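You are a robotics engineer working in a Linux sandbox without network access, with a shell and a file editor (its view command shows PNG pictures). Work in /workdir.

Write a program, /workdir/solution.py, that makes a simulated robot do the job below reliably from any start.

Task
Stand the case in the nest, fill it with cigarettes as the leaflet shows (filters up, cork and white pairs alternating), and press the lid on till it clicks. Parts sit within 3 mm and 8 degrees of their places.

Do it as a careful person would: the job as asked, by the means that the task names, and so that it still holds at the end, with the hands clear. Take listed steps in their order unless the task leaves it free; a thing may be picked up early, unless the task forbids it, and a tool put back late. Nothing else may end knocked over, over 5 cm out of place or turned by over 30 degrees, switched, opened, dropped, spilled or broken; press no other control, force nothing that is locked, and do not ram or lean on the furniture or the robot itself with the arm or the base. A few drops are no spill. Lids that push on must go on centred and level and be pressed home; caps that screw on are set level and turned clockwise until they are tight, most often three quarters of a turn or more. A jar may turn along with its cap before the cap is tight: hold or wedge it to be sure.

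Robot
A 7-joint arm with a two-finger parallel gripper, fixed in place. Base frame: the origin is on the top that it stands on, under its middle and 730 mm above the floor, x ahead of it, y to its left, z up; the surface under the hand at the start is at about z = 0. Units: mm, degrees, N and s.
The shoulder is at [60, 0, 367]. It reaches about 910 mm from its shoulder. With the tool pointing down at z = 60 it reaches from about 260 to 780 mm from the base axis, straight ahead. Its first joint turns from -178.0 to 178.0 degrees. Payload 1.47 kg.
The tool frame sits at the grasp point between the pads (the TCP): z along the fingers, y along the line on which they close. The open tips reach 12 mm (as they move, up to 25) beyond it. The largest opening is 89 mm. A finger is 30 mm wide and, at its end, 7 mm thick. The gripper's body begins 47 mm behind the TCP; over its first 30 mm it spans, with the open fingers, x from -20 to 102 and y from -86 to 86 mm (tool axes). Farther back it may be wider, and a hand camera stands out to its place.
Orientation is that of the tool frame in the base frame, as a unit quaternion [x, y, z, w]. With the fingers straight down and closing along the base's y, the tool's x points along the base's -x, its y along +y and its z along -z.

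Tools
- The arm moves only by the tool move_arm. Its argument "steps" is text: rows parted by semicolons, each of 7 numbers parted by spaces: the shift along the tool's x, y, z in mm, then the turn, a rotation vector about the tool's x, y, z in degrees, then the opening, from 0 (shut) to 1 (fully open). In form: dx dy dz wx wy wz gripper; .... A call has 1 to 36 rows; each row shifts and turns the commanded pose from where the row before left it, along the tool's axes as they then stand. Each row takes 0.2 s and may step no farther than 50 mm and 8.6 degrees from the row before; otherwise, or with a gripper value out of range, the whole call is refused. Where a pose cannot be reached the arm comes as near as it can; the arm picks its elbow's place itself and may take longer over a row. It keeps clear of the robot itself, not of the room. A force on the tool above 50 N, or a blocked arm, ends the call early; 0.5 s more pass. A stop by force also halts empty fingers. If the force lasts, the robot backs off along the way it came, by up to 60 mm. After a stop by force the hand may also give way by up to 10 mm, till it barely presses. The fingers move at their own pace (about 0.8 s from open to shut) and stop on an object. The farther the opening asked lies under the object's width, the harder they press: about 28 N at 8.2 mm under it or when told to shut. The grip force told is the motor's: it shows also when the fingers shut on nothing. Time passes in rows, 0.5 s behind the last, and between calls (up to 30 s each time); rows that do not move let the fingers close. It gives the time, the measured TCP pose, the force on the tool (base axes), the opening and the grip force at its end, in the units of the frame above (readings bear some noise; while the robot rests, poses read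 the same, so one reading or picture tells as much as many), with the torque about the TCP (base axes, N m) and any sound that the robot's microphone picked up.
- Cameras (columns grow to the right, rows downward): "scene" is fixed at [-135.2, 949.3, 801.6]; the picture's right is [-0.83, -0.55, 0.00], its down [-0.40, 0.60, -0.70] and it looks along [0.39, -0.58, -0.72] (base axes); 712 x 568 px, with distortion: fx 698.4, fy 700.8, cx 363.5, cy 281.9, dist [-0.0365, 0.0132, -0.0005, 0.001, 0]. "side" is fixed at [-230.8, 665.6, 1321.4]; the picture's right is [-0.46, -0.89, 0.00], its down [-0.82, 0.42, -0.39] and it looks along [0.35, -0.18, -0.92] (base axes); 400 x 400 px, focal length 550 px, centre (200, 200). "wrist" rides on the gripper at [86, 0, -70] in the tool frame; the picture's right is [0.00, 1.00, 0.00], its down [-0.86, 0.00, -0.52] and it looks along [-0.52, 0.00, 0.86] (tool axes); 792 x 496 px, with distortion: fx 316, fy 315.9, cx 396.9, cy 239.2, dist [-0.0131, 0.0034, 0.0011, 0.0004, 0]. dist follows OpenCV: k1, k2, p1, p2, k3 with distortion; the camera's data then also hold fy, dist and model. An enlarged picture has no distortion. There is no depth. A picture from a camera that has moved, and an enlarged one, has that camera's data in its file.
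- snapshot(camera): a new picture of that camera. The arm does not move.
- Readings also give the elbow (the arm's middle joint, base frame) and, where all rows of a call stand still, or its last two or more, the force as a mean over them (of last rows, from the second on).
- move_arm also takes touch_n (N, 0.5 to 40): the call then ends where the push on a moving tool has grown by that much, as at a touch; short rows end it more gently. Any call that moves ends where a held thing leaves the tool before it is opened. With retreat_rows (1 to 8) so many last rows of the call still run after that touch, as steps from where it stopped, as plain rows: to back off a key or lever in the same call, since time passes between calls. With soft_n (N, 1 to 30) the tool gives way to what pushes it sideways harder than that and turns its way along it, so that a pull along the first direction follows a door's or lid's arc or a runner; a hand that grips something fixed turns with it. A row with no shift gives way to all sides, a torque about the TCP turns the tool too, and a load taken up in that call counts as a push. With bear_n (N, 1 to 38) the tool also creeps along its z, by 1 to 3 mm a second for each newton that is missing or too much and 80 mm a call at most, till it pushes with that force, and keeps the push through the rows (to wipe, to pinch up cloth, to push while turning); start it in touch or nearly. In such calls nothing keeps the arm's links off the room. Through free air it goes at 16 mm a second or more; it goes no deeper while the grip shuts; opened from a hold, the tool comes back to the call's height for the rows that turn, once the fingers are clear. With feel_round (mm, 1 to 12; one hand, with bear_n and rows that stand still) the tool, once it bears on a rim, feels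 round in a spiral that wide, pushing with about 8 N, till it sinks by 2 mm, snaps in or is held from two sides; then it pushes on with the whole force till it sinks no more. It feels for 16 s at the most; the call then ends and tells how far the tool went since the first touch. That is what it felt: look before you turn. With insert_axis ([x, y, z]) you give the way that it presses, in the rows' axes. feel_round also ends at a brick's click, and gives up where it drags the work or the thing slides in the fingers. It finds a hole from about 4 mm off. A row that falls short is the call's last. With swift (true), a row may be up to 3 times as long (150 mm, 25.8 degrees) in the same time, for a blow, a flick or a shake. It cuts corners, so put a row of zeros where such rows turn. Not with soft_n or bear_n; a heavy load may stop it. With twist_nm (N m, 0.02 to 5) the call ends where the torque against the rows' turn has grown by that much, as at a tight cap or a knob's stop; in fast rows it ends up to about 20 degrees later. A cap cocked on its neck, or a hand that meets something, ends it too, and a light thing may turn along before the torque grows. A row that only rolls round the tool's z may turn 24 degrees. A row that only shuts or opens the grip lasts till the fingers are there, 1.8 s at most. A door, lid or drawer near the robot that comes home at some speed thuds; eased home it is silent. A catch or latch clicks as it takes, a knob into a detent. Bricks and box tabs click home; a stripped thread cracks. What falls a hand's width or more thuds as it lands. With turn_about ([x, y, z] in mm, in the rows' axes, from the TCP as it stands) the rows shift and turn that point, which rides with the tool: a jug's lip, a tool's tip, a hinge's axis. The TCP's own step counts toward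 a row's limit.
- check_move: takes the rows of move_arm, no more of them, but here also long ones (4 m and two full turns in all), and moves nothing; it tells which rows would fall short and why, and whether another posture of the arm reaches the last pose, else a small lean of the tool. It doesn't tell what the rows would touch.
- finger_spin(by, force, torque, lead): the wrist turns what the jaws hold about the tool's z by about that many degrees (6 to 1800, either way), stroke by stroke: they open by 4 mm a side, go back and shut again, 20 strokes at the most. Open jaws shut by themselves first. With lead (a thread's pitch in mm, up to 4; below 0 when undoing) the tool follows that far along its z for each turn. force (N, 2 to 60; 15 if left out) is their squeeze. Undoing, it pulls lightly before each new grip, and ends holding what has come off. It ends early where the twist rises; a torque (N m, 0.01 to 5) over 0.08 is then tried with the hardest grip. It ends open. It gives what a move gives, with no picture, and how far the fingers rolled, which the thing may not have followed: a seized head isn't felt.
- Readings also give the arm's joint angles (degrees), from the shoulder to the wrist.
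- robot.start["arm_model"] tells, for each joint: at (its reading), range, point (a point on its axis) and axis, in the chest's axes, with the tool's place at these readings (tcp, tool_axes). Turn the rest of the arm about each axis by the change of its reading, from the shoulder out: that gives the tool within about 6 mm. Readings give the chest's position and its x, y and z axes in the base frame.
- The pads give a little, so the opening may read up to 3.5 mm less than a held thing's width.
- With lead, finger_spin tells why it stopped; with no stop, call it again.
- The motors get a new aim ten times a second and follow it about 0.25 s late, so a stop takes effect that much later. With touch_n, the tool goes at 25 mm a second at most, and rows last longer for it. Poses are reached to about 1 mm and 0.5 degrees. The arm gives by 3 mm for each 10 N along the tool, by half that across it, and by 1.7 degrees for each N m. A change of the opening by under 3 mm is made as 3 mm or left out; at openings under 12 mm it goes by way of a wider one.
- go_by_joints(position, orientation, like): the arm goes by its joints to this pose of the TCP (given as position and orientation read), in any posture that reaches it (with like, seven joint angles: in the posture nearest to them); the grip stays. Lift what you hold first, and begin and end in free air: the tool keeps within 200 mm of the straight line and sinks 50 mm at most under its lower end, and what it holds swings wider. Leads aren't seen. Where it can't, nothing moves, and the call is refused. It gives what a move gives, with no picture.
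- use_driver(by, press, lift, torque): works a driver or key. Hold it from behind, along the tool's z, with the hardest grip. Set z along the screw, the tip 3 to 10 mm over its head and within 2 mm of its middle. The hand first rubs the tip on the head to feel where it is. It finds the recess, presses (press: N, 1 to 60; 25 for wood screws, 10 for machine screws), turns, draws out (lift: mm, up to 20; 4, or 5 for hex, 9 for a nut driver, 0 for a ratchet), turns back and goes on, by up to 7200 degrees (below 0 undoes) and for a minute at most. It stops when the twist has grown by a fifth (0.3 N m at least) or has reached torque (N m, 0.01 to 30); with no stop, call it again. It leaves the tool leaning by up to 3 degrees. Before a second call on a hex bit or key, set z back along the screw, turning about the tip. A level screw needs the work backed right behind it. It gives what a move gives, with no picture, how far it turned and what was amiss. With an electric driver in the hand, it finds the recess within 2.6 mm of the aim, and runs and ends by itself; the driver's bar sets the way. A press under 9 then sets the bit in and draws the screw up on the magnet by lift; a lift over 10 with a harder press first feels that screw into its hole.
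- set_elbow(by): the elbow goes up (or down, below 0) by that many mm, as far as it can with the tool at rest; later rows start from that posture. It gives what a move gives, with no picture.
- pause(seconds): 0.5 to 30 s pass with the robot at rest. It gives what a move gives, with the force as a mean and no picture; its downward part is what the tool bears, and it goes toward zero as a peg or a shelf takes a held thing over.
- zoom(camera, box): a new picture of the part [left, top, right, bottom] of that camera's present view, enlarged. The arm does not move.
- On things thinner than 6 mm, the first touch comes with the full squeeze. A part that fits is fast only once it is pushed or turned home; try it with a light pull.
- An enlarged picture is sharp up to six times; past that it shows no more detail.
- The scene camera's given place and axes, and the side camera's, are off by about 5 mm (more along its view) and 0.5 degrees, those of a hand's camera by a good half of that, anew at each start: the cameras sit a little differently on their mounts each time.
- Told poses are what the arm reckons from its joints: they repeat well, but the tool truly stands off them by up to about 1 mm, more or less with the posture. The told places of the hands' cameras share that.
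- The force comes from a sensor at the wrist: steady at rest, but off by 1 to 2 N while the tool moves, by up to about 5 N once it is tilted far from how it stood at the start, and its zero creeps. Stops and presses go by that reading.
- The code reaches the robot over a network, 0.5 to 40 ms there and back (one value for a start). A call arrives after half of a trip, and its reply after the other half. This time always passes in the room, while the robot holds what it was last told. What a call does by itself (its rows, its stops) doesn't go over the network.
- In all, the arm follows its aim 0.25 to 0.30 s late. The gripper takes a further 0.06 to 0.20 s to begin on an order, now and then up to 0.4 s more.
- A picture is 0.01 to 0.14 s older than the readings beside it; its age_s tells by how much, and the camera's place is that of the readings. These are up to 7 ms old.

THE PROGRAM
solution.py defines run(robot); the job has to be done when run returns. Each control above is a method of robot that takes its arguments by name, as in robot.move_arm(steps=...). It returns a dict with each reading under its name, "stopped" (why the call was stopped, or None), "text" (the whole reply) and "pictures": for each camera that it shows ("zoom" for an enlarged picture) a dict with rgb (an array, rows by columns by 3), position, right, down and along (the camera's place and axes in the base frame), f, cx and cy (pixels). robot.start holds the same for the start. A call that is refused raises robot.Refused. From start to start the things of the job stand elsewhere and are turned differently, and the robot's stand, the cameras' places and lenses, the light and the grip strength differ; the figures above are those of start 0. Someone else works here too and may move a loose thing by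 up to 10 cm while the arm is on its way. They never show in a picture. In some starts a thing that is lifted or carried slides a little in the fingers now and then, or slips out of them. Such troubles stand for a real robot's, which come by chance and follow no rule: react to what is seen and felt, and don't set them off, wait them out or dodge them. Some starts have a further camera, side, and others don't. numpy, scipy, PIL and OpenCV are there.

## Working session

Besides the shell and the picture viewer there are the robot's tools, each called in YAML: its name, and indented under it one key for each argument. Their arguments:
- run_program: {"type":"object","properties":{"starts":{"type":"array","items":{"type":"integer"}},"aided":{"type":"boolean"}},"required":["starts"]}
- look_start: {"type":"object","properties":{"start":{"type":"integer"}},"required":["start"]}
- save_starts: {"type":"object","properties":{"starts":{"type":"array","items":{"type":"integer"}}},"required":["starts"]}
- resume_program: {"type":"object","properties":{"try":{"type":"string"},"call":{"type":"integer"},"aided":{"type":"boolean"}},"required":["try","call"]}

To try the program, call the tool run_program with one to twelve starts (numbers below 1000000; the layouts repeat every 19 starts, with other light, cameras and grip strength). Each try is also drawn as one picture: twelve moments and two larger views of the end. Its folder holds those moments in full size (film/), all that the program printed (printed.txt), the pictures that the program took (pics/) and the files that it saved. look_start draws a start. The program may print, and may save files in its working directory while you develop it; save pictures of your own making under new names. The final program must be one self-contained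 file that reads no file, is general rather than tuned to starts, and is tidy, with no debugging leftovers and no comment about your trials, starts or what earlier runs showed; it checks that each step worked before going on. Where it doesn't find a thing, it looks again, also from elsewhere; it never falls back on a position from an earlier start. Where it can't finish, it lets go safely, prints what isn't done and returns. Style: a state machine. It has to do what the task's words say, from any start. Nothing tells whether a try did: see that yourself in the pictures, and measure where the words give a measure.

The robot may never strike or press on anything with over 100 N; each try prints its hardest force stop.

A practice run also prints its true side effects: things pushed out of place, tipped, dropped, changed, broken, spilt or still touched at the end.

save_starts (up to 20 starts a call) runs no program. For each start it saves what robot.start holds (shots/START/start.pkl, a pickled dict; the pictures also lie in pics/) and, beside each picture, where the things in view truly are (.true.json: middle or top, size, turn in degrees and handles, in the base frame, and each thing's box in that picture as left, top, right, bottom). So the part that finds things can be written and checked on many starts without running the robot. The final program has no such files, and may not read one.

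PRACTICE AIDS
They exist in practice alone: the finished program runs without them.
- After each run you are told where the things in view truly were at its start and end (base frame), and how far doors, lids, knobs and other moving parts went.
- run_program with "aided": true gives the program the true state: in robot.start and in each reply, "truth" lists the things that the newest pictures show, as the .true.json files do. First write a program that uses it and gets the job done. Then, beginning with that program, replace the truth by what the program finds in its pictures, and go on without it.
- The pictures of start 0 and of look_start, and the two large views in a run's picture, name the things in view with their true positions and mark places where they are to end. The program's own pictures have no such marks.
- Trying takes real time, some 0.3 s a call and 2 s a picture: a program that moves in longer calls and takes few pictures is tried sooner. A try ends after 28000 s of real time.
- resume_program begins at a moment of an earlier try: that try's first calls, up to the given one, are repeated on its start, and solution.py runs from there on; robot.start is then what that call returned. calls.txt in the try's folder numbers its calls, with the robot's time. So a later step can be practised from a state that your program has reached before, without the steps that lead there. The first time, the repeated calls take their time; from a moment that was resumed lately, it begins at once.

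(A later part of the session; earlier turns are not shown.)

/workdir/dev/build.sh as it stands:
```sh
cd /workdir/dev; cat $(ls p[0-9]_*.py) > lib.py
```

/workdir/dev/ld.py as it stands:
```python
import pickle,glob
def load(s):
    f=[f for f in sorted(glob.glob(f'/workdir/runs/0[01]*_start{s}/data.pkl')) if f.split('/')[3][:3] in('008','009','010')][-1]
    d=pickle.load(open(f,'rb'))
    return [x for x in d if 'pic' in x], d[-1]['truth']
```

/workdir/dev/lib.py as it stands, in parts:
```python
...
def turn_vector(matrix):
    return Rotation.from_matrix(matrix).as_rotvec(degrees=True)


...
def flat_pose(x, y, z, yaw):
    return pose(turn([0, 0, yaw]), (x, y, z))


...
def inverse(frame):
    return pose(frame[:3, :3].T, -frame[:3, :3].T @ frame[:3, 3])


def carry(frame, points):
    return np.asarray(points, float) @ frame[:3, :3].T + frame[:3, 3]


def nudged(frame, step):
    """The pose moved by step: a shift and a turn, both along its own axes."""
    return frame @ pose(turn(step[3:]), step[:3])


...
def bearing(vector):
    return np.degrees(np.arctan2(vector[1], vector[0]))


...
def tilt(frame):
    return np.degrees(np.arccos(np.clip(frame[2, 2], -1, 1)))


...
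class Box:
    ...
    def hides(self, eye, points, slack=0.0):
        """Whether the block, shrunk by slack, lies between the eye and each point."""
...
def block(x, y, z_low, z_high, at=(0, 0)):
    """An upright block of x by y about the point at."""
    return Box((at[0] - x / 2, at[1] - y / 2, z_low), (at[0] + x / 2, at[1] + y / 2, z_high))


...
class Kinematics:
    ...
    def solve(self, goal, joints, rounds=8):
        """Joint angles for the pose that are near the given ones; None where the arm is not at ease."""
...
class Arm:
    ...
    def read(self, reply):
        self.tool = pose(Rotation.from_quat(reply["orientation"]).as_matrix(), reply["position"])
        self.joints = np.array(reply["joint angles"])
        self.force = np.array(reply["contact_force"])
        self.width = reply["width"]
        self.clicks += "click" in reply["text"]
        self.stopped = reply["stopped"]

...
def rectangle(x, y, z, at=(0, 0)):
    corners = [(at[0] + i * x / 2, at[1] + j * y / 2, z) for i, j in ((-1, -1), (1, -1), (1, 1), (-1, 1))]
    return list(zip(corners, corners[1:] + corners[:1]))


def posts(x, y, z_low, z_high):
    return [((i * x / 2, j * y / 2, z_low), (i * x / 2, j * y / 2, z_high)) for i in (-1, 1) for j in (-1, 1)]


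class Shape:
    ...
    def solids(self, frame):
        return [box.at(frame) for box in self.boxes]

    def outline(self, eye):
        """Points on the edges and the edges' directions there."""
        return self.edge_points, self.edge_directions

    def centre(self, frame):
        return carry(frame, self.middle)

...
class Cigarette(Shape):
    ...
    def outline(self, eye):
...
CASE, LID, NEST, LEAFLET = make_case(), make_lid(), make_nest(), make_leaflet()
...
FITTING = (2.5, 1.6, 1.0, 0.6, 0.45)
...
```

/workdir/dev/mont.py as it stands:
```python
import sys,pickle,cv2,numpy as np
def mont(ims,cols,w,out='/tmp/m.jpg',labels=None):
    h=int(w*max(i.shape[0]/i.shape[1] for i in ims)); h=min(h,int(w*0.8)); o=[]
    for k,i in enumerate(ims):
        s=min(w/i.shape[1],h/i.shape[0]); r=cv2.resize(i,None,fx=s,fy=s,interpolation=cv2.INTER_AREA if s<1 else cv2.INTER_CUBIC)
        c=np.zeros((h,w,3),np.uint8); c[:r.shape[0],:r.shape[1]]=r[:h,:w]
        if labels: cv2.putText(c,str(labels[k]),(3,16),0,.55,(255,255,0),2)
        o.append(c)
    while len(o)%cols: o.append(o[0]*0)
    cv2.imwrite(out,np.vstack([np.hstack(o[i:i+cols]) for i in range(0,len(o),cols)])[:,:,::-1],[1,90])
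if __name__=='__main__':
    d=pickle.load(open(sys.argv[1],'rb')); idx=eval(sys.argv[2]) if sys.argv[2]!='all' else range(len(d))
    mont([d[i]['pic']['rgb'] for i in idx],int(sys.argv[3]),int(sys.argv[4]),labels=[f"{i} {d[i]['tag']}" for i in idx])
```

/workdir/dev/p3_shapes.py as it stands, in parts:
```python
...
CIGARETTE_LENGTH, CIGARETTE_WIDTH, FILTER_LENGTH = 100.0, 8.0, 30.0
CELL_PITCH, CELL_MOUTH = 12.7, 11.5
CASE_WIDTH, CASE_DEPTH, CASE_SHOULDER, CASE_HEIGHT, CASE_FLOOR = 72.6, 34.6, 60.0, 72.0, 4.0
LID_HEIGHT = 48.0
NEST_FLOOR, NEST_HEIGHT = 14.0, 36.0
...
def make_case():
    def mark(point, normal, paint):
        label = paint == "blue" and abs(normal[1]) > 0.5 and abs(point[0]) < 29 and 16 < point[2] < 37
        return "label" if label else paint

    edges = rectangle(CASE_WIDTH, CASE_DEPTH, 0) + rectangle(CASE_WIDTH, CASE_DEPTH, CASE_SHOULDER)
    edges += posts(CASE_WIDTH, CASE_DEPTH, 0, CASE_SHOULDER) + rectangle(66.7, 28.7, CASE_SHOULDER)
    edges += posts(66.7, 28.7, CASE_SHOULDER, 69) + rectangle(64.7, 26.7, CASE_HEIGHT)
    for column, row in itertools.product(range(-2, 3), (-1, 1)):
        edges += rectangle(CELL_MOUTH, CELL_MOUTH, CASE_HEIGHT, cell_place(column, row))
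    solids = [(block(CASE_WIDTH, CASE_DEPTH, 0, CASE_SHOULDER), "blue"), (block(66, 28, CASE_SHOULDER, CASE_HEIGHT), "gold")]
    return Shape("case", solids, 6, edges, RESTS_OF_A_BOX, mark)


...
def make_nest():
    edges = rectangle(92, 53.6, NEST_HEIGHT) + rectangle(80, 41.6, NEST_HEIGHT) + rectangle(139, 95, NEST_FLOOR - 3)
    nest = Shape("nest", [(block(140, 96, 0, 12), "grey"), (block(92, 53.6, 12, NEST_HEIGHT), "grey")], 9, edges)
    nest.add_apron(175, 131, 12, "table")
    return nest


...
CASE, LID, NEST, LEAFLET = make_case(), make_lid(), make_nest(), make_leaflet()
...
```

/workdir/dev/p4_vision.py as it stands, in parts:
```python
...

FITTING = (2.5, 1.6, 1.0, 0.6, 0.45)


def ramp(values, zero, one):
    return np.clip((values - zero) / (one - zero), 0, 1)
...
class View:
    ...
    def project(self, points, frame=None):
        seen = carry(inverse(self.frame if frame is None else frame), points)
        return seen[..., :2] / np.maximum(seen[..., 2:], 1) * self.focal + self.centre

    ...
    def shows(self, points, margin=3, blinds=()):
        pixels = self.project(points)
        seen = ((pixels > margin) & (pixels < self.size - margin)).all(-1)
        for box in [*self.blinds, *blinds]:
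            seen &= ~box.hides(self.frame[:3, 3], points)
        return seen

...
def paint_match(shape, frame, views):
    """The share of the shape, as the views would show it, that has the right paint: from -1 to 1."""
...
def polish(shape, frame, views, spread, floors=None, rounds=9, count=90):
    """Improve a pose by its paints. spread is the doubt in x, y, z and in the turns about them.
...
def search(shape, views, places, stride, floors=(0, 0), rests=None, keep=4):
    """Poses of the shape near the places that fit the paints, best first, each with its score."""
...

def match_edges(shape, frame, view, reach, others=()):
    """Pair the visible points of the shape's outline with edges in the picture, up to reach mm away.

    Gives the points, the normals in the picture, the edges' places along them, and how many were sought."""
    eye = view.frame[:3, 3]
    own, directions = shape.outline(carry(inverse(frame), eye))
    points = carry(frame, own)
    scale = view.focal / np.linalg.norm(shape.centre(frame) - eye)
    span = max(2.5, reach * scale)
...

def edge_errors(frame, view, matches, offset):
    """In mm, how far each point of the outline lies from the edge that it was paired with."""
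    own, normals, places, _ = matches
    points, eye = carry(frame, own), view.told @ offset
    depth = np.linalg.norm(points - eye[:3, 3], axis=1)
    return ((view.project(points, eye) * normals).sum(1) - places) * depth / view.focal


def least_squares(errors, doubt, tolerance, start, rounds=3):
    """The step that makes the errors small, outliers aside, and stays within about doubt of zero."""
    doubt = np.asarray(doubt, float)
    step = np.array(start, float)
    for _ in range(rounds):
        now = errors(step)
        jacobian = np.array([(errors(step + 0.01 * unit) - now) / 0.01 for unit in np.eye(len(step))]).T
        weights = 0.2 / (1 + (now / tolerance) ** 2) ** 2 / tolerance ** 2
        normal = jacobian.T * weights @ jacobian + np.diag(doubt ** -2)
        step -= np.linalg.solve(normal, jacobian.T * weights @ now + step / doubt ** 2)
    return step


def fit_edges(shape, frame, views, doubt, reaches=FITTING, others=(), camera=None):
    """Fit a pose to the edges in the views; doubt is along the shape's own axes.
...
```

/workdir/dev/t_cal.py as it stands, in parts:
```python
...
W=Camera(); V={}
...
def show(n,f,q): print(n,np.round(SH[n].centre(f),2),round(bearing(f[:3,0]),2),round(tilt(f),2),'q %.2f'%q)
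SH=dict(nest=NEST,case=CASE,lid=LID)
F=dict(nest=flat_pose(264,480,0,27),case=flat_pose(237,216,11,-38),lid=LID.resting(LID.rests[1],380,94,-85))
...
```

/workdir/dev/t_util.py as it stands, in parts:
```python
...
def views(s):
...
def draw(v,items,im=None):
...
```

View /tmp/m.jpg

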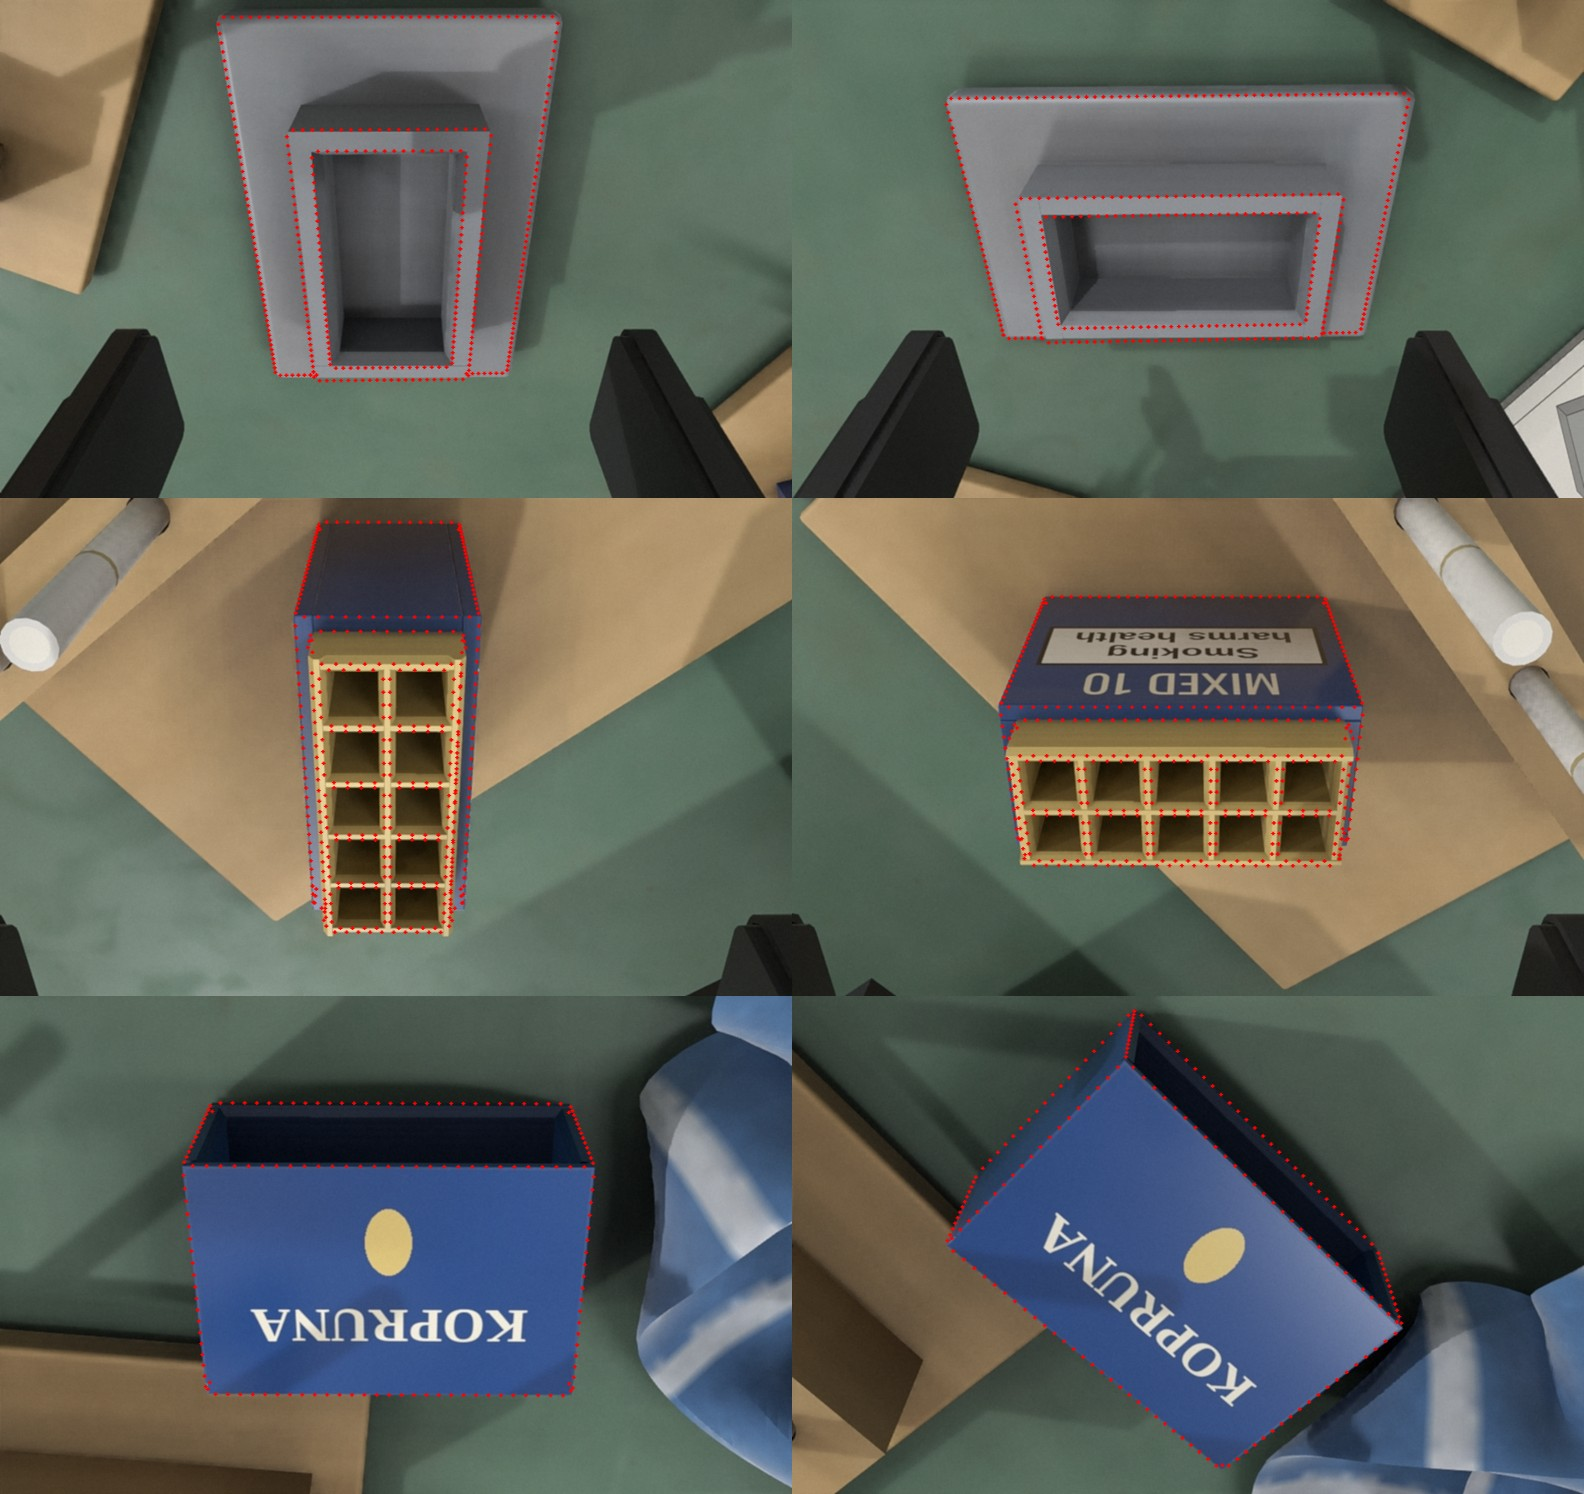

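```bash
cd /workdir/dev; cat > t_dims.py <<'E'
exec(open('t_cal.py').read().split('ims=[]')[0])
F['lid']=search(LID,V['lid'],[(380,94)],3,(0,0),[LID.rests[1]])[0][0]
P0=dict(nox=92,noy=53.6,nix=80,niy=41.6,W=72.6,D=34.6,sh=60,cx=66.7,cy=28.7,ch=69,tx=64.7,ty=26.7,mouth=11.5,pitch=12.7,LW=72.6,LD=34.6,LH=48,CH=72,NH=36)
def E(n,p):
    if n=='nest': return rectangle(p['nox'],p['noy'],p['NH'])+rectangle(p['nix'],p['niy'],p['NH'])
    if n=='lid': return rectangle(p['LW'],p['LD'],0)+rectangle(p['LW'],p['LD'],p['LH'])+posts(p['LW'],p['LD'],0,p['LH'])
    e=rectangle(p['W'],p['D'],0)+rectangle(p['W'],p['D'],p['sh'])+posts(p['W'],p['D'],0,p['sh'])+rectangle(p['cx'],p['cy'],p['sh'])+posts(p['cx'],p['cy'],p['sh'],p['ch'])+rectangle(p['tx'],p['ty'],p['CH'])
    for c,r in itertools.product(range(-2,3),(-1,1)): e+=rectangle(p['mouth'],p['mouth'],p['CH'],(c*p['pitch'],r*p['pitch']/2))
    return e
def pts(n,p):
    o=[]
    for (a,b),(a0,b0) in zip(np.array(E(n,p),float),np.array(E(n,P0),float)):
        L=np.linalg.norm(b0-a0); s=np.linspace(1.8,L-1.8,max(2,int(L/2.5)))[:,None]/L; o.append(np.c_[a+(b-a)*s,(b0-a0)/L+0*s])
    return np.vstack(o)
names=list(P0); x=np.zeros(24+len(names)); N=['nest','case','lid']
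W.offset=np.eye(4)
for n in N: F[n],_=fit_edges(SH[n],F[n],V[n],(5,5,.3,.3,.3,3) if n!='lid' else (5,.3,5,.3,3,.3),(5,4,3)+FITTING,camera=W)
C0=W.offset; F['case'][2,3]=11; F['nest']=flat_pose(*F['nest'][:2,3],0,bearing(F['nest'][:3,0]))
doubt=np.r_[(5,5,.3,.1,.1,3),(5,5,.3,.1,.1,3),(5,.3,5,.1,3,.1),(4,4,4,.5,.5,.5),[1]*len(names)]; doubt[-2:]=.2
for reach in(1.5,1,.7,.5,.45,.45,.4):
    p={k:P0[k]+x[24+i] for i,k in enumerate(names)}; M={}; W.offset=nudged(C0,x[18:24])
    for i,n in enumerate(N):
        q=pts(n,p); SH[n].edge_points,SH[n].edge_directions=q[:,:3],q[:,3:]
        M[n]=[]
        for v in V[n]:
            m=match_edges(SH[n],nudged(F[n],x[6*i:6*i+6]),v,reach); idx=np.linalg.norm(m[0][:,None]-q[None,:,:3],axis=2).argmin(1); M[n].append((m,idx))
    def err(x):
        p={k:P0[k]+x[24+i] for i,k in enumerate(names)}; o=[]
        for i,n in enumerate(N):
            q=pts(n,p)
            for v,(m,idx) in zip(V[n],M[n]): o.append(edge_errors(nudged(F[n],x[6*i:6*i+6]),v,(q[idx,:3],*m[1:]),nudged(C0,x[18:24])))
        return np.concatenate(o)
    x=least_squares(err,doubt,reach*.45,x)
print({k:round(float(P0[k]+x[24+i]),2) for i,k in enumerate(names)}); print(W.offset[:3,3],turn_vector(W.offset[:3,:3]),np.median(np.abs(err(x))))
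for i,n in enumerate(N):
    f=nudged(F[n],x[6*i:6*i+6]); show(n,f,0); print(f[:3,3])
    for v in V[n]:
        g,q=fit_edges(SH[n],f,[v],(2,2,2,1,1,1),FITTING[2:]); print('    ',SH[n].centre(g)-SH[n].centre(f),turn_vector(g[:3,:3]@f[:3,:3].T),round(q,2))
E
python t_dims.py
```

```text
['nest', 'nest', 'nest', 'nest', 'nest', 'nest', 'case', 'case', 'case', 'case', 'case', 'case', 'lid', 'lid', 'lid', 'lid', 'lid', 'lid', 'fing', 'fing', 'fing', 'hand', 'hand', 'hand']
[-0.19 -0.15  4.77]
{'nest': 6, 'case': 6, 'lid': 6, 'fing': 3, 'hand': 3}
{'nox': 90.63, 'noy': 52.96, 'nix': 79.3, 'niy': 41.39, 'W': 72.39, 'D': 35.22, 'sh': 59.73, 'cx': 66.08, 'cy': 28.17, 'ch': 69.0, 'tx': 64.22, 'ty': 26.25, 'mouth': 11.31, 'pitch': 12.59, 'LW': 73.03, 'LD': 35.0, 'LH': 48.27, 'CH': 72.14, 'NH': 35.97}
[ 2.28 -0.91  1.58] [-0.07 -0.1  -0.19] 0.07842957413262407
nest [263.48 479.76  17.92] 27.29 0.06 q 0.00
[263.46 479.76  -0.08]
     [-0.16 -0.31 -0.19] [-0.14  0.15  0.02] 0.95
     [-0.11  0.11 -0.08] [0.25 0.01 0.03] 1.0
     [ 0.15 -0.07  0.2 ] [-0.11  0.05  0.08] 0.8
     [ 0.28 -0.11  0.27] [-0.12 -0.05  0.04] 1.0
     [-0.09  0.01 -0.18] [ 0.13  0.12 -0.03] 0.98
     [0.1  0.03 0.11] [0.27 0.05 0.01] 0.78
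case [236.71 215.75  47.01] -37.93 0.04 q 0.00
[236.71 215.73  11.01]
     [-0.08 -0.01 -0.08] [ 0.01 -0.06  0.03] 0.96
     [-0.2   0.23  0.04] [-0.   -0.03  0.11] 0.96
     [-0.16 -0.11 -0.32] [ 0.07 -0.12  0.17] 0.97
     [-0.14  0.22 -0.25] [0.23 0.14 0.02] 0.96
     [0.02 0.05 0.01] [-0.13  0.07 -0.15] 0.97
     [ 0.   -0.26  0.35] [ 0.08  0.04 -0.02] 0.94
lid [379.69  93.91  17.43] -84.7 89.89 q 0.00
[403.59  96.12  17.38]
     [-0.01  0.02 -0.09] [-0.03 -0.08  0.01] 0.98
     [-0.22 -0.1  -0.22] [-0.17  0.53  0.03] 0.99
     [0.02 0.22 0.34] [ 0.2   0.2  -0.05] 0.96
     [-0.01 -0.05  0.15] [ 0.21 -0.03  0.01] 0.96
     [ 0.06 -0.05 -0.19] [-0.04  0.2   0.05] 0.99
     [ 0.03 -0.09 -0.05] [ 0.16 -0.13 -0.  ] 0.98
```

```bash
cd /workdir/dev; df -h /workdir | tail -1; du -sh ../runs; python - <<'E'
s=open('p3_shapes.py').read()
s=s.replace("CELL_PITCH, CELL_MOUTH = 12.7, 11.5","CELL_PITCH, CELL_MOUTH = 12.6, 11.3")
s=s.replace("= 72.6, 34.6, 60.0","= 72.7, 35.0, 60.0")
s=s.replace("66.7, 28.7","66.1, 28.2").replace("64.7, 26.7","64.2, 26.3")
s=s.replace("edges = rectangle(92, 53.6, NEST_HEIGHT) + rectangle(80, 41.6, NEST_HEIGHT) + rectangle(139, 95, NEST_FLOOR - 3)","edges = rectangle(90.7, 53, NEST_HEIGHT) + rectangle(79.3, 41.4, NEST_HEIGHT)")
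s=s.replace("block(92, 53.6, 12","block(90.7, 53, 12")
open('p3_shapes.py','w').write(s)
E
sh build.sh; cat > t_close.py <<'E'
from t_util import *
import time,sys,pickle
def tp(sh,T):
    return np.array(T['centre'])
for s in (eval(sys.argv[1]) if len(sys.argv)>1 else range(19)):
    V,t=views(s); out=f'{s:2d}'; t0=time.time(); F=pickle.load(open(f'/tmp/survey{s}.pkl','rb')); W=V['survey'][0].camera
    f,_=polish(NEST,F['nest'],V['nest'],(4,4,0,0,0,2),(0,0))
    f,q=fit_edges(NEST,f,V['nest'],(5,5,.2,.1,.1,3),(5,4,3)+FITTING,camera=W)
    out+=f" nest {NEST.centre(f)-t['packing nest']['centre']} q{q:.2f} m{paint_match(NEST,f,V['nest']):.2f} cam{W.offset[:3,3]}"
    for n,sh,tn in(('case',CASE,'cigarette case'),('lid',LID,'case lid')):
        if n not in V: continue
        T=t[tn]; vs=V[n]; res=[]
        for f,sc in search(sh,vs,[np.array(T['centre'][:2])+(6,-5)],7,(0,12),keep=3):
            f,q=fit_edges(sh,f,vs,(5,5,5,8,8,8),(6,5,4,3)+FITTING); res.append((q,paint_match(sh,f,vs),f))
        res.sort(key=lambda r:-r[0]-r[1]); q,m,f=res[0]
        alt=[f'{r[0]:.2f}/{r[1]:.2f}' for r in res if f[:3,2]@r[2][:3,2]<.9][:1]
        out+=f" |{n}{len(vs)} {np.linalg.norm(sh.centre(f)-T['centre']):.1f} y{(bearing(f[:3,0])-T['yaw']+90)%180-90:.1f} t{tilt(f)-T['tilt']:.1f} q{q:.2f} m{m:.2f} {alt}"
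    print(out,f'{time.time()-t0:.0f}s',flush=True)
E
cat > par.sh <<'E'
export OMP_NUM_THREADS=1 OPENBLAS_NUM_THREADS=1; (python $1 "range(0,10)" > /tmp/s1.txt 2>&1 & python $1 "range(10,19)" > /tmp/s2.txt 2>&1; wait); cat /tmp/s1.txt /tmp/s2.txt
E
sh par.sh t_close.py
```

```text
/dev/vda        252G  2.0G   80G   3% /
580M	../runs
 0 nest [-5.71 -3.01  0.  ] q0.76 m0.87 cam[-3.09 -1.59  0.77] |case2 11.6 y-2.0 t14.7 q0.43 m0.37 ['0.35/-0.13'] |lid2 4.8 y0.7 t-4.8 q0.41 m0.67 ['0.27/0.57'] 2s
 1 nest [ 0.71  1.08 -0.  ] q0.99 m0.98 cam[-1.02  0.01 -1.43] |case2 2.1 y-1.0 t1.0 q0.76 m0.65 ['0.43/-0.10'] |lid2 1.3 y-0.4 t-1.0 q0.80 m0.86 ['0.79/0.59'] 1s
 2 nest [-3.11 -2.12  0.  ] q0.92 m0.93 cam[ 0.9  -0.52  1.37] |case2 5.6 y0.2 t0.5 q0.65 m0.50 ['0.32/-0.34'] |lid2 6.9 y-0.1 t-0.0 q0.54 m0.92 ['0.42/0.75'] 1s
 3 nest [ 0.11 -0.01  0.  ] q1.00 m0.99 cam[-1.58  1.37  0.95] |lid2 0.9 y-0.2 t2.6 q0.76 m0.76 ['0.67/0.53'] 1s
 4 nest [-0.53 -3.41 -0.  ] q0.88 m0.94 cam[ 0.27  1.09 -1.58] |case2 5.6 y-2.6 t12.2 q0.41 m0.39 ['0.40/-0.13'] |lid2 4.8 y-0.1 t3.0 q0.62 m0.70 ['0.34/0.61'] 2s
 5 nest [ 1.32 -3.99 -0.01] q0.81 m0.91 cam[ 0.69  0.77 -6.07] |case2 3.2 y0.6 t0.2 q0.56 m0.69 ['0.29/0.28'] |lid2 4.1 y2.7 t-0.7 q0.31 m0.80 ['0.42/0.59'] 2s
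 6 nest [ 0.06  0.67 -0.  ] q0.98 m0.92 cam[-1.25  0.65 -1.29] |case2 0.7 y0.3 t0.4 q0.85 m0.88 [] |lid2 1.3 y0.5 t-0.6 q0.79 m0.89 ['0.41/0.65'] 2s
 7 nest [-3.01 -0.28 -0.01] q0.85 m0.98 cam[ 0.94  0.8  -5.72] |lid2 3.9 y0.8 t-0.3 q0.64 m0.95 ['0.35/0.64'] 1s
 8 nest [ 0.48 -0.34 -0.  ] q1.00 m0.98 cam[ 1.21  1.62 -0.59] |case2 0.1 y0.5 t-0.1 q0.75 m0.76 ['0.64/0.27'] |lid2 1.0 y-0.4 t-0.7 q0.88 m0.70 ['0.42/0.59'] 2s
 9 nest [ 0.04 -0.76 -0.  ] q1.00 m0.98 cam[-2.35  1.32 -0.33] |lid2 0.9 y0.4 t0.2 q0.88 m0.67 ['0.36/0.64'] 1s
10 nest [-0.26 -0.69 -0.  ] q0.95 m0.98 cam[ 1.06  0.7  -1.74] |case2 0.8 y0.3 t0.2 q0.92 m0.70 ['0.41/-0.31'] |lid2 0.6 y-0.4 t-0.1 q0.95 m0.80 ['0.96/0.58'] 2s
11 nest [-4.27  0.78 -0.  ] q0.90 m0.94 cam[ 3.45 -0.45 -1.19] |case2 6.5 y2.0 t5.2 q0.53 m0.45 ['0.41/-0.49'] |lid2 8.1 y-0.1 t1.0 q0.62 m0.95 ['0.45/0.79'] 1s
12 nest [-1.48 -0.98 -0.02] q1.00 m0.98 cam[-0.9  -0.62 -9.23] |case2 0.7 y-0.4 t0.1 q0.72 m0.87 ['0.69/0.35'] |lid2 1.1 y-0.7 t-0.9 q0.90 m0.94 ['0.41/0.77'] 1s
13 nest [-0.2   0.28 -0.02] q1.00 m0.98 cam[-1.23 -0.41 -8.39] |case2 1.3 y0.7 t0.1 q0.91 m0.73 ['0.46/0.08'] |lid2 0.9 y0.1 t0.1 q0.84 m1.00 ['0.84/0.66'] 1s
14 nest [ 2.2   1.58 -0.  ] q1.00 m0.97 cam[-0.11  0.11 -1.99] |case2 1.8 y0.6 t0.3 q0.83 m0.64 ['0.43/-0.07'] |lid2 4.9 y-0.5 t14.8 q0.29 m0.67 ['0.34/0.56'] 1s
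15 nest [-0.16  0.08 -0.01] q1.00 m0.98 cam[ 0.4  -0.99 -5.1 ] |case2 0.5 y-0.1 t0.0 q0.94 m0.78 ['0.35/0.12'] 1s
16 nest [ 0.24 -0.06 -0.02] q0.99 m0.98 cam[-1.1   1.19 -8.82] |case2 0.7 y0.3 t0.3 q0.80 m0.66 [] |lid2 0.7 y-0.1 t0.6 q0.79 m1.01 ['0.78/0.67'] 2s
17 nest [ 0.67  0.21 -0.01] q1.00 m0.99 cam[-0.44 -0.83 -3.66] 0s
18 nest [-0.19 -1.19 -0.01] q0.99 m0.95 cam[-1.11  0.98 -2.55] 0s
```

```bash
cd /workdir/dev; python - <<'E'
s=open('p4_vision.py').read()
a=s.index('def match_edges'); b=s.index('def edge_errors')
s=s[:a]+'''def match_edges(shape, frame, view, hunt, reach, others=()):
    """Pair the visible points of the shape's outline with edges in the picture.

    The outline as a whole may lie up to hunt mm off, and each point up to reach mm more. Gives the points,
    their normals in the picture, the edges' places along these, and how many points were tried."""
    eye = view.frame[:3, 3]
    own, directions = shape.outline(carry(inverse(frame), eye))
    points = carry(frame, own)
    scale = view.focal / np.linalg.norm(shape.centre(frame) - eye)
    hunt, reach = hunt * scale, max(2.0, reach * scale)
    seen = view.shows(points, reach + 4, others)
    for box in shape.solids(frame):
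        seen &= ~box.hides(eye, points, slack=0.8)
    pixels = view.project(points)
    along = view.project(points + directions @ frame[:3, :3].T) - pixels
    seen &= np.linalg.norm(along, axis=1) > 0.2 * scale
    own, pixels, along = own[seen], pixels[seen], along[seen]
    if not len(own):
        return own, pixels, np.zeros(0), 0
    along /= np.linalg.norm(along, axis=1, keepdims=True)
    normals = along[:, ::-1] * (1, -1)
    ticks, strengths, offsets = edge_profiles(view, pixels, normals, hunt + reach)
    expected = np.zeros(len(own))
    if hunt:
        nearby = cv2.dilate(strengths, np.ones((1, 2 * int(reach) + 1)))
        nearby = cv2.GaussianBlur(nearby, (4 * int(reach) + 1, 1), reach)
        shifts = np.array([shift for shift in itertools.product(np.linspace(-hunt, hunt, 21), repeat=2)
                           if np.hypot(*shift) <= hunt])
        columns = np.round((shifts @ normals.T - ticks[0]) * 2).astype(int)
        votes = nearby[np.arange(len(own)), columns].sum(1) * (1 - 0.15 * (shifts ** 2).sum(1) / hunt ** 2)
        expected = normals @ shifts[votes.argmax()]
    away = (ticks - expected[:, None]) / reach
    merit = strengths * np.exp(-away ** 2) * (np.abs(away) <= 1)
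    found = merit.max(1) > 0
    places = (pixels * normals).sum(1) + offsets[np.arange(len(own)), merit.argmax(1)]
    return own[found], normals[found], places[found], len(own)


def edge_profiles(view, pixels, normals, span):
    """Along each normal, in steps of half a pixel: the strength of any edge there, and its exact place."""
    ticks = np.arange(-np.ceil(span) - 2, np.ceil(span) + 2.1, 0.5)
    profile = 0
    for side in (-1.5, 0, 1.5):
        spots = (pixels + normals[:, ::-1] * (side, -side))[:, None] + normals[:, None] * ticks[:, None]
        profile = profile + cv2.remap(view.smooth, spots.astype(np.float32), None, cv2.INTER_LINEAR,
                                      borderMode=cv2.BORDER_REPLICATE) / 3
    slope, ticks = np.linalg.norm(profile[:, 3:] - profile[:, :-3], axis=-1), ticks[1:-4] + 0.75
    before, here, after = slope[:, :-2], slope[:, 1:-1], slope[:, 2:]
    peaks = (here > before) & (here >= after) & (here > 0.13)
    bend = np.minimum(before - 2 * here + after, -1e-6)
    return ticks, peaks * np.sqrt(np.minimum(here, 1.5)), ticks + 0.25 * (before - after) / bend


'''+s[b:]
a=s.index('def least_squares'); 
s=s[:a]+'''def least_squares(errors, doubt, tolerances, start):
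    """The step that makes the errors small, outliers aside, and stays within about doubt of zero."""
    step = start.copy()
    for tolerance in tolerances:
        now = errors(step)
        jacobian = np.array([(errors(step + 0.01 * unit) - now) / 0.01 for unit in np.eye(len(step))]).T
        weights = 0.2 / (1 + (now / tolerance) ** 2) ** 2 / tolerances[-1] ** 2
        normal = jacobian.T * weights @ jacobian + np.diag(doubt ** -2)
        step -= np.linalg.solve(normal, jacobian.T * weights @ now + step / doubt ** 2)
    return step


def fit_edges(shape, frame, views, doubt, hunt, others=(), camera=None):
    """Fit a pose that is up to hunt mm off to the edges in the views; doubt is along the shape's own axes.

    With a camera, its offset is fitted too. Gives the pose and the share of the outline that lies on edges."""
    prior, mount = frame, camera and camera.offset
    doubt = np.r_[doubt, camera.doubt if camera else []].astype(float)
    moved = np.zeros(len(doubt))

    def errors(step):
        offsets = [nudged(mount, step[6:]) if view.camera is camera else view.camera.offset for view in views]
        return np.concatenate([edge_errors(nudged(prior, step[:6]), *seen) for seen in zip(views, matches, offsets)])

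    for share, reach in ((1, 0.8 + hunt / 4), (0.6, 0.8 + hunt / 6), (0.3, 0.8 + hunt / 12), (0, 0.8), (0, 0.55), (0, 0.45)):
        matches = [match_edges(shape, frame, view, hunt * share, reach, others) for view in views]
        moved = least_squares(errors, doubt, reach * 0.45 + hunt * share * np.array([1, 0.2, 0]), moved)
        frame = nudged(prior, moved[:6])
        if camera:
            camera.offset = nudged(mount, moved[6:])
    return frame, (np.abs(errors(moved)) < 0.35).sum() / max(20, sum(match[3] for match in matches))
'''
s=s.replace('''FITTING = (2.5, 1.6, 1.0, 0.6, 0.45)


''','\n')
open('p4_vision.py','w').write(s)
t=open('t_close.py').read().replace('(5,4,3)+FITTING','8').replace('(6,5,4,3)+FITTING','7')
open('t_close.py','w').write(t)
E
sh build.sh; sh par.sh t_close.py
```

```text
 0 nest [-0.51 -0.36  0.  ] q0.99 m0.93 cam[ 2.42 -0.4   0.91] |case2 8.6 y-0.5 t17.5 q0.47 m0.72 ['0.41/0.05'] |lid2 0.7 y0.0 t-0.6 q0.78 m0.87 ['0.79/0.65'] 2s
 1 nest [ 0.71  1.08 -0.  ] q1.00 m0.98 cam[-1.02  0.01 -1.43] |case2 2.5 y-1.1 t4.1 q0.69 m0.65 ['0.42/-0.14'] |lid2 1.3 y-0.4 t-1.0 q0.79 m0.86 ['0.79/0.59'] 2s
 2 nest [-1.33  1.17  0.  ] q1.00 m0.99 cam[ 0.92 -3.45 -0.49] |case2 1.0 y-0.0 t0.4 q0.79 m0.42 ['0.31/-0.31'] |lid2 0.7 y0.5 t-0.9 q0.61 m1.00 ['0.52/0.62'] 2s
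 3 nest [ 0.11 -0.01  0.  ] q1.00 m0.99 cam[-1.58  1.38  0.95] |lid2 0.9 y0.1 t-0.9 q0.67 m0.73 ['0.67/0.53'] 1s
 4 nest [ 3.38  0.57 -0.  ] q0.89 m0.94 cam[-1.06  0.12 -1.83] |case2 7.0 y-1.0 t15.2 q0.46 m0.45 ['0.37/-0.10'] |lid2 4.7 y-0.3 t3.0 q0.64 m0.74 ['0.31/0.64'] 2s
 5 nest [-0.41 -0.66 -0.01] q0.98 m0.97 cam[-1.22  3.19 -4.46] |case2 1.6 y0.6 t0.1 q0.79 m0.74 [] |lid2 1.1 y0.3 t-0.1 q0.78 m0.88 ['0.77/0.58'] 2s
 6 nest [ 0.06  0.67 -0.  ] q0.98 m0.92 cam[-1.24  0.64 -1.29] |case2 0.8 y0.3 t4.6 q0.66 m0.89 [] |lid2 1.4 y0.5 t-0.6 q0.82 m0.89 ['0.33/0.65'] 2s
 7 nest [-0.9  -0.24 -0.01] q0.97 m0.98 cam[ 1.48 -0.73 -6.72] |lid2 1.2 y0.8 t-1.2 q0.73 m0.96 ['0.41/0.66'] 1s
 8 nest [ 0.48 -0.34 -0.  ] q1.00 m0.98 cam[ 1.19  1.61 -0.59] |case2 0.1 y0.5 t-0.1 q0.76 m0.76 ['0.45/0.29'] |lid2 1.0 y-0.4 t-0.7 q0.88 m0.70 ['0.30/0.57'] 1s
 9 nest [ 0.04 -0.76 -0.  ] q1.00 m0.98 cam[-2.36  1.32 -0.33] |lid2 0.9 y0.4 t0.2 q0.88 m0.67 ['0.31/0.64'] 1s
10 nest [-0.26 -0.69 -0.  ] q0.95 m0.98 cam[ 1.06  0.7  -1.74] |case2 0.8 y0.3 t0.2 q0.92 m0.70 ['0.41/-0.26'] |lid2 0.6 y-0.4 t-0.1 q0.95 m0.80 ['0.96/0.58'] 2s
11 nest [-0.59  0.25 -0.  ] q1.00 m0.99 cam[ 2.56 -3.44 -2.87] |case2 1.5 y1.5 t3.1 q0.59 m0.47 ['0.37/-0.40'] |lid2 1.2 y-0.1 t-0.4 q0.80 m1.03 ['0.50/0.77'] 2s
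12 nest [-5.   -2.18 -0.02] q0.90 m0.93 cam[-0.83  2.26 -7.23] |case2 8.0 y-0.3 t0.8 q0.63 m0.79 [] |lid2 6.8 y-0.8 t3.2 q0.56 m0.89 ['0.43/0.70'] 2s
13 nest [ 3.4  -0.64 -0.02] q0.91 m0.93 cam[ 1.1   1.41 -7.05] |case2 2.3 y1.3 t-1.5 q0.71 m0.72 ['0.43/-0.05'] |lid2 4.8 y0.2 t-0.8 q0.54 m0.88 ['0.51/0.66'] 2s
14 nest [ 2.2   1.58 -0.  ] q1.00 m0.97 cam[-0.1   0.12 -1.99] |case2 1.9 y0.9 t-0.0 q0.75 m0.67 ['0.41/-0.06'] |lid2 3.3 y0.7 t15.2 q0.42 m0.65 ['0.38/0.60'] 2s
15 nest [-0.16  0.08 -0.01] q1.00 m0.98 cam[ 0.39 -0.98 -5.1 ] |case2 0.5 y-0.1 t0.0 q0.94 m0.78 ['0.34/0.11'] 1s
16 nest [ 2.31 -3.18 -0.02] q0.84 m0.92 cam[  0.3   -1.33 -10.56] |case2 9.2 y-0.1 t-3.7 q0.51 m0.62 ['0.41/0.26'] |lid2 6.2 y-0.0 t-5.4 q0.63 m0.93 ['0.63/0.78'] 2s
17 nest [ 0.67  0.21 -0.01] q1.00 m0.99 cam[-0.44 -0.82 -3.66] 0s
18 nest [-0.19 -1.19 -0.01] q0.99 m0.95 cam[-1.11  0.98 -2.55] 0s
```

```bash
cd /workdir/dev; cat > /tmp/a.py <<'E'
import sys; sys.path.insert(0,'/workdir/dev')
from t_util import *
import pickle
ims=[]
for s in (12,16,0):
    V,t=views(s); F=pickle.load(open(f'/tmp/survey{s}.pkl','rb')); W=V['survey'][0].camera
    f,_=polish(NEST,F['nest'],V['nest'],(4,4,0,0,0,2),(0,0))
    f,q=fit_edges(NEST,f,V['nest'],(5,5,.2,.1,.1,3),8,camera=W); print(t['packing nest'],turn_vector(W.offset[:3,:3]))
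    if s: ims+=[draw(v,[(NEST,f)]) for v in V['nest']]
T=t['cigarette case']; vs=V['case']
f,sc=search(CASE,vs,[np.array(T['centre'][:2])+(6,-5)],7,(0,12),keep=3)[0]; print(CASE.centre(f),tilt(f))
f,q=fit_edges(CASE,f,vs,(5,5,5,8,8,8),7)
ims+=[draw(v,[(CASE,f)]) for v in vs]
mont(ims,2,700)
E
python /tmp/a.py
```

```text
{'name': 'packing nest', 'centre': [469.0, -264.0, 18.0], 'size': [140.0, 96.0, 36.0], 'yaw': 59.0, 'tilt': 0, 'foot_top_z': [0.0, 36.0]} [-0.17 -0.08 -0.02]
{'name': 'packing nest', 'centre': [516.0, 153.0, 18.0], 'size': [140.0, 96.0, 36.0], 'yaw': -6.0, 'tilt': 0, 'foot_top_z': [0.0, 36.0]} [-0.08  0.01  0.01]
{'name': 'packing nest', 'centre': [264.0, 480.0, 18.0], 'size': [140.0, 96.0, 36.0], 'yaw': -153.0, 'tilt': 0, 'foot_top_z': [0.0, 36.0]} [-0.07 -0.15 -0.16]
[229.92 210.02  44.04] 17.309444575309776
```

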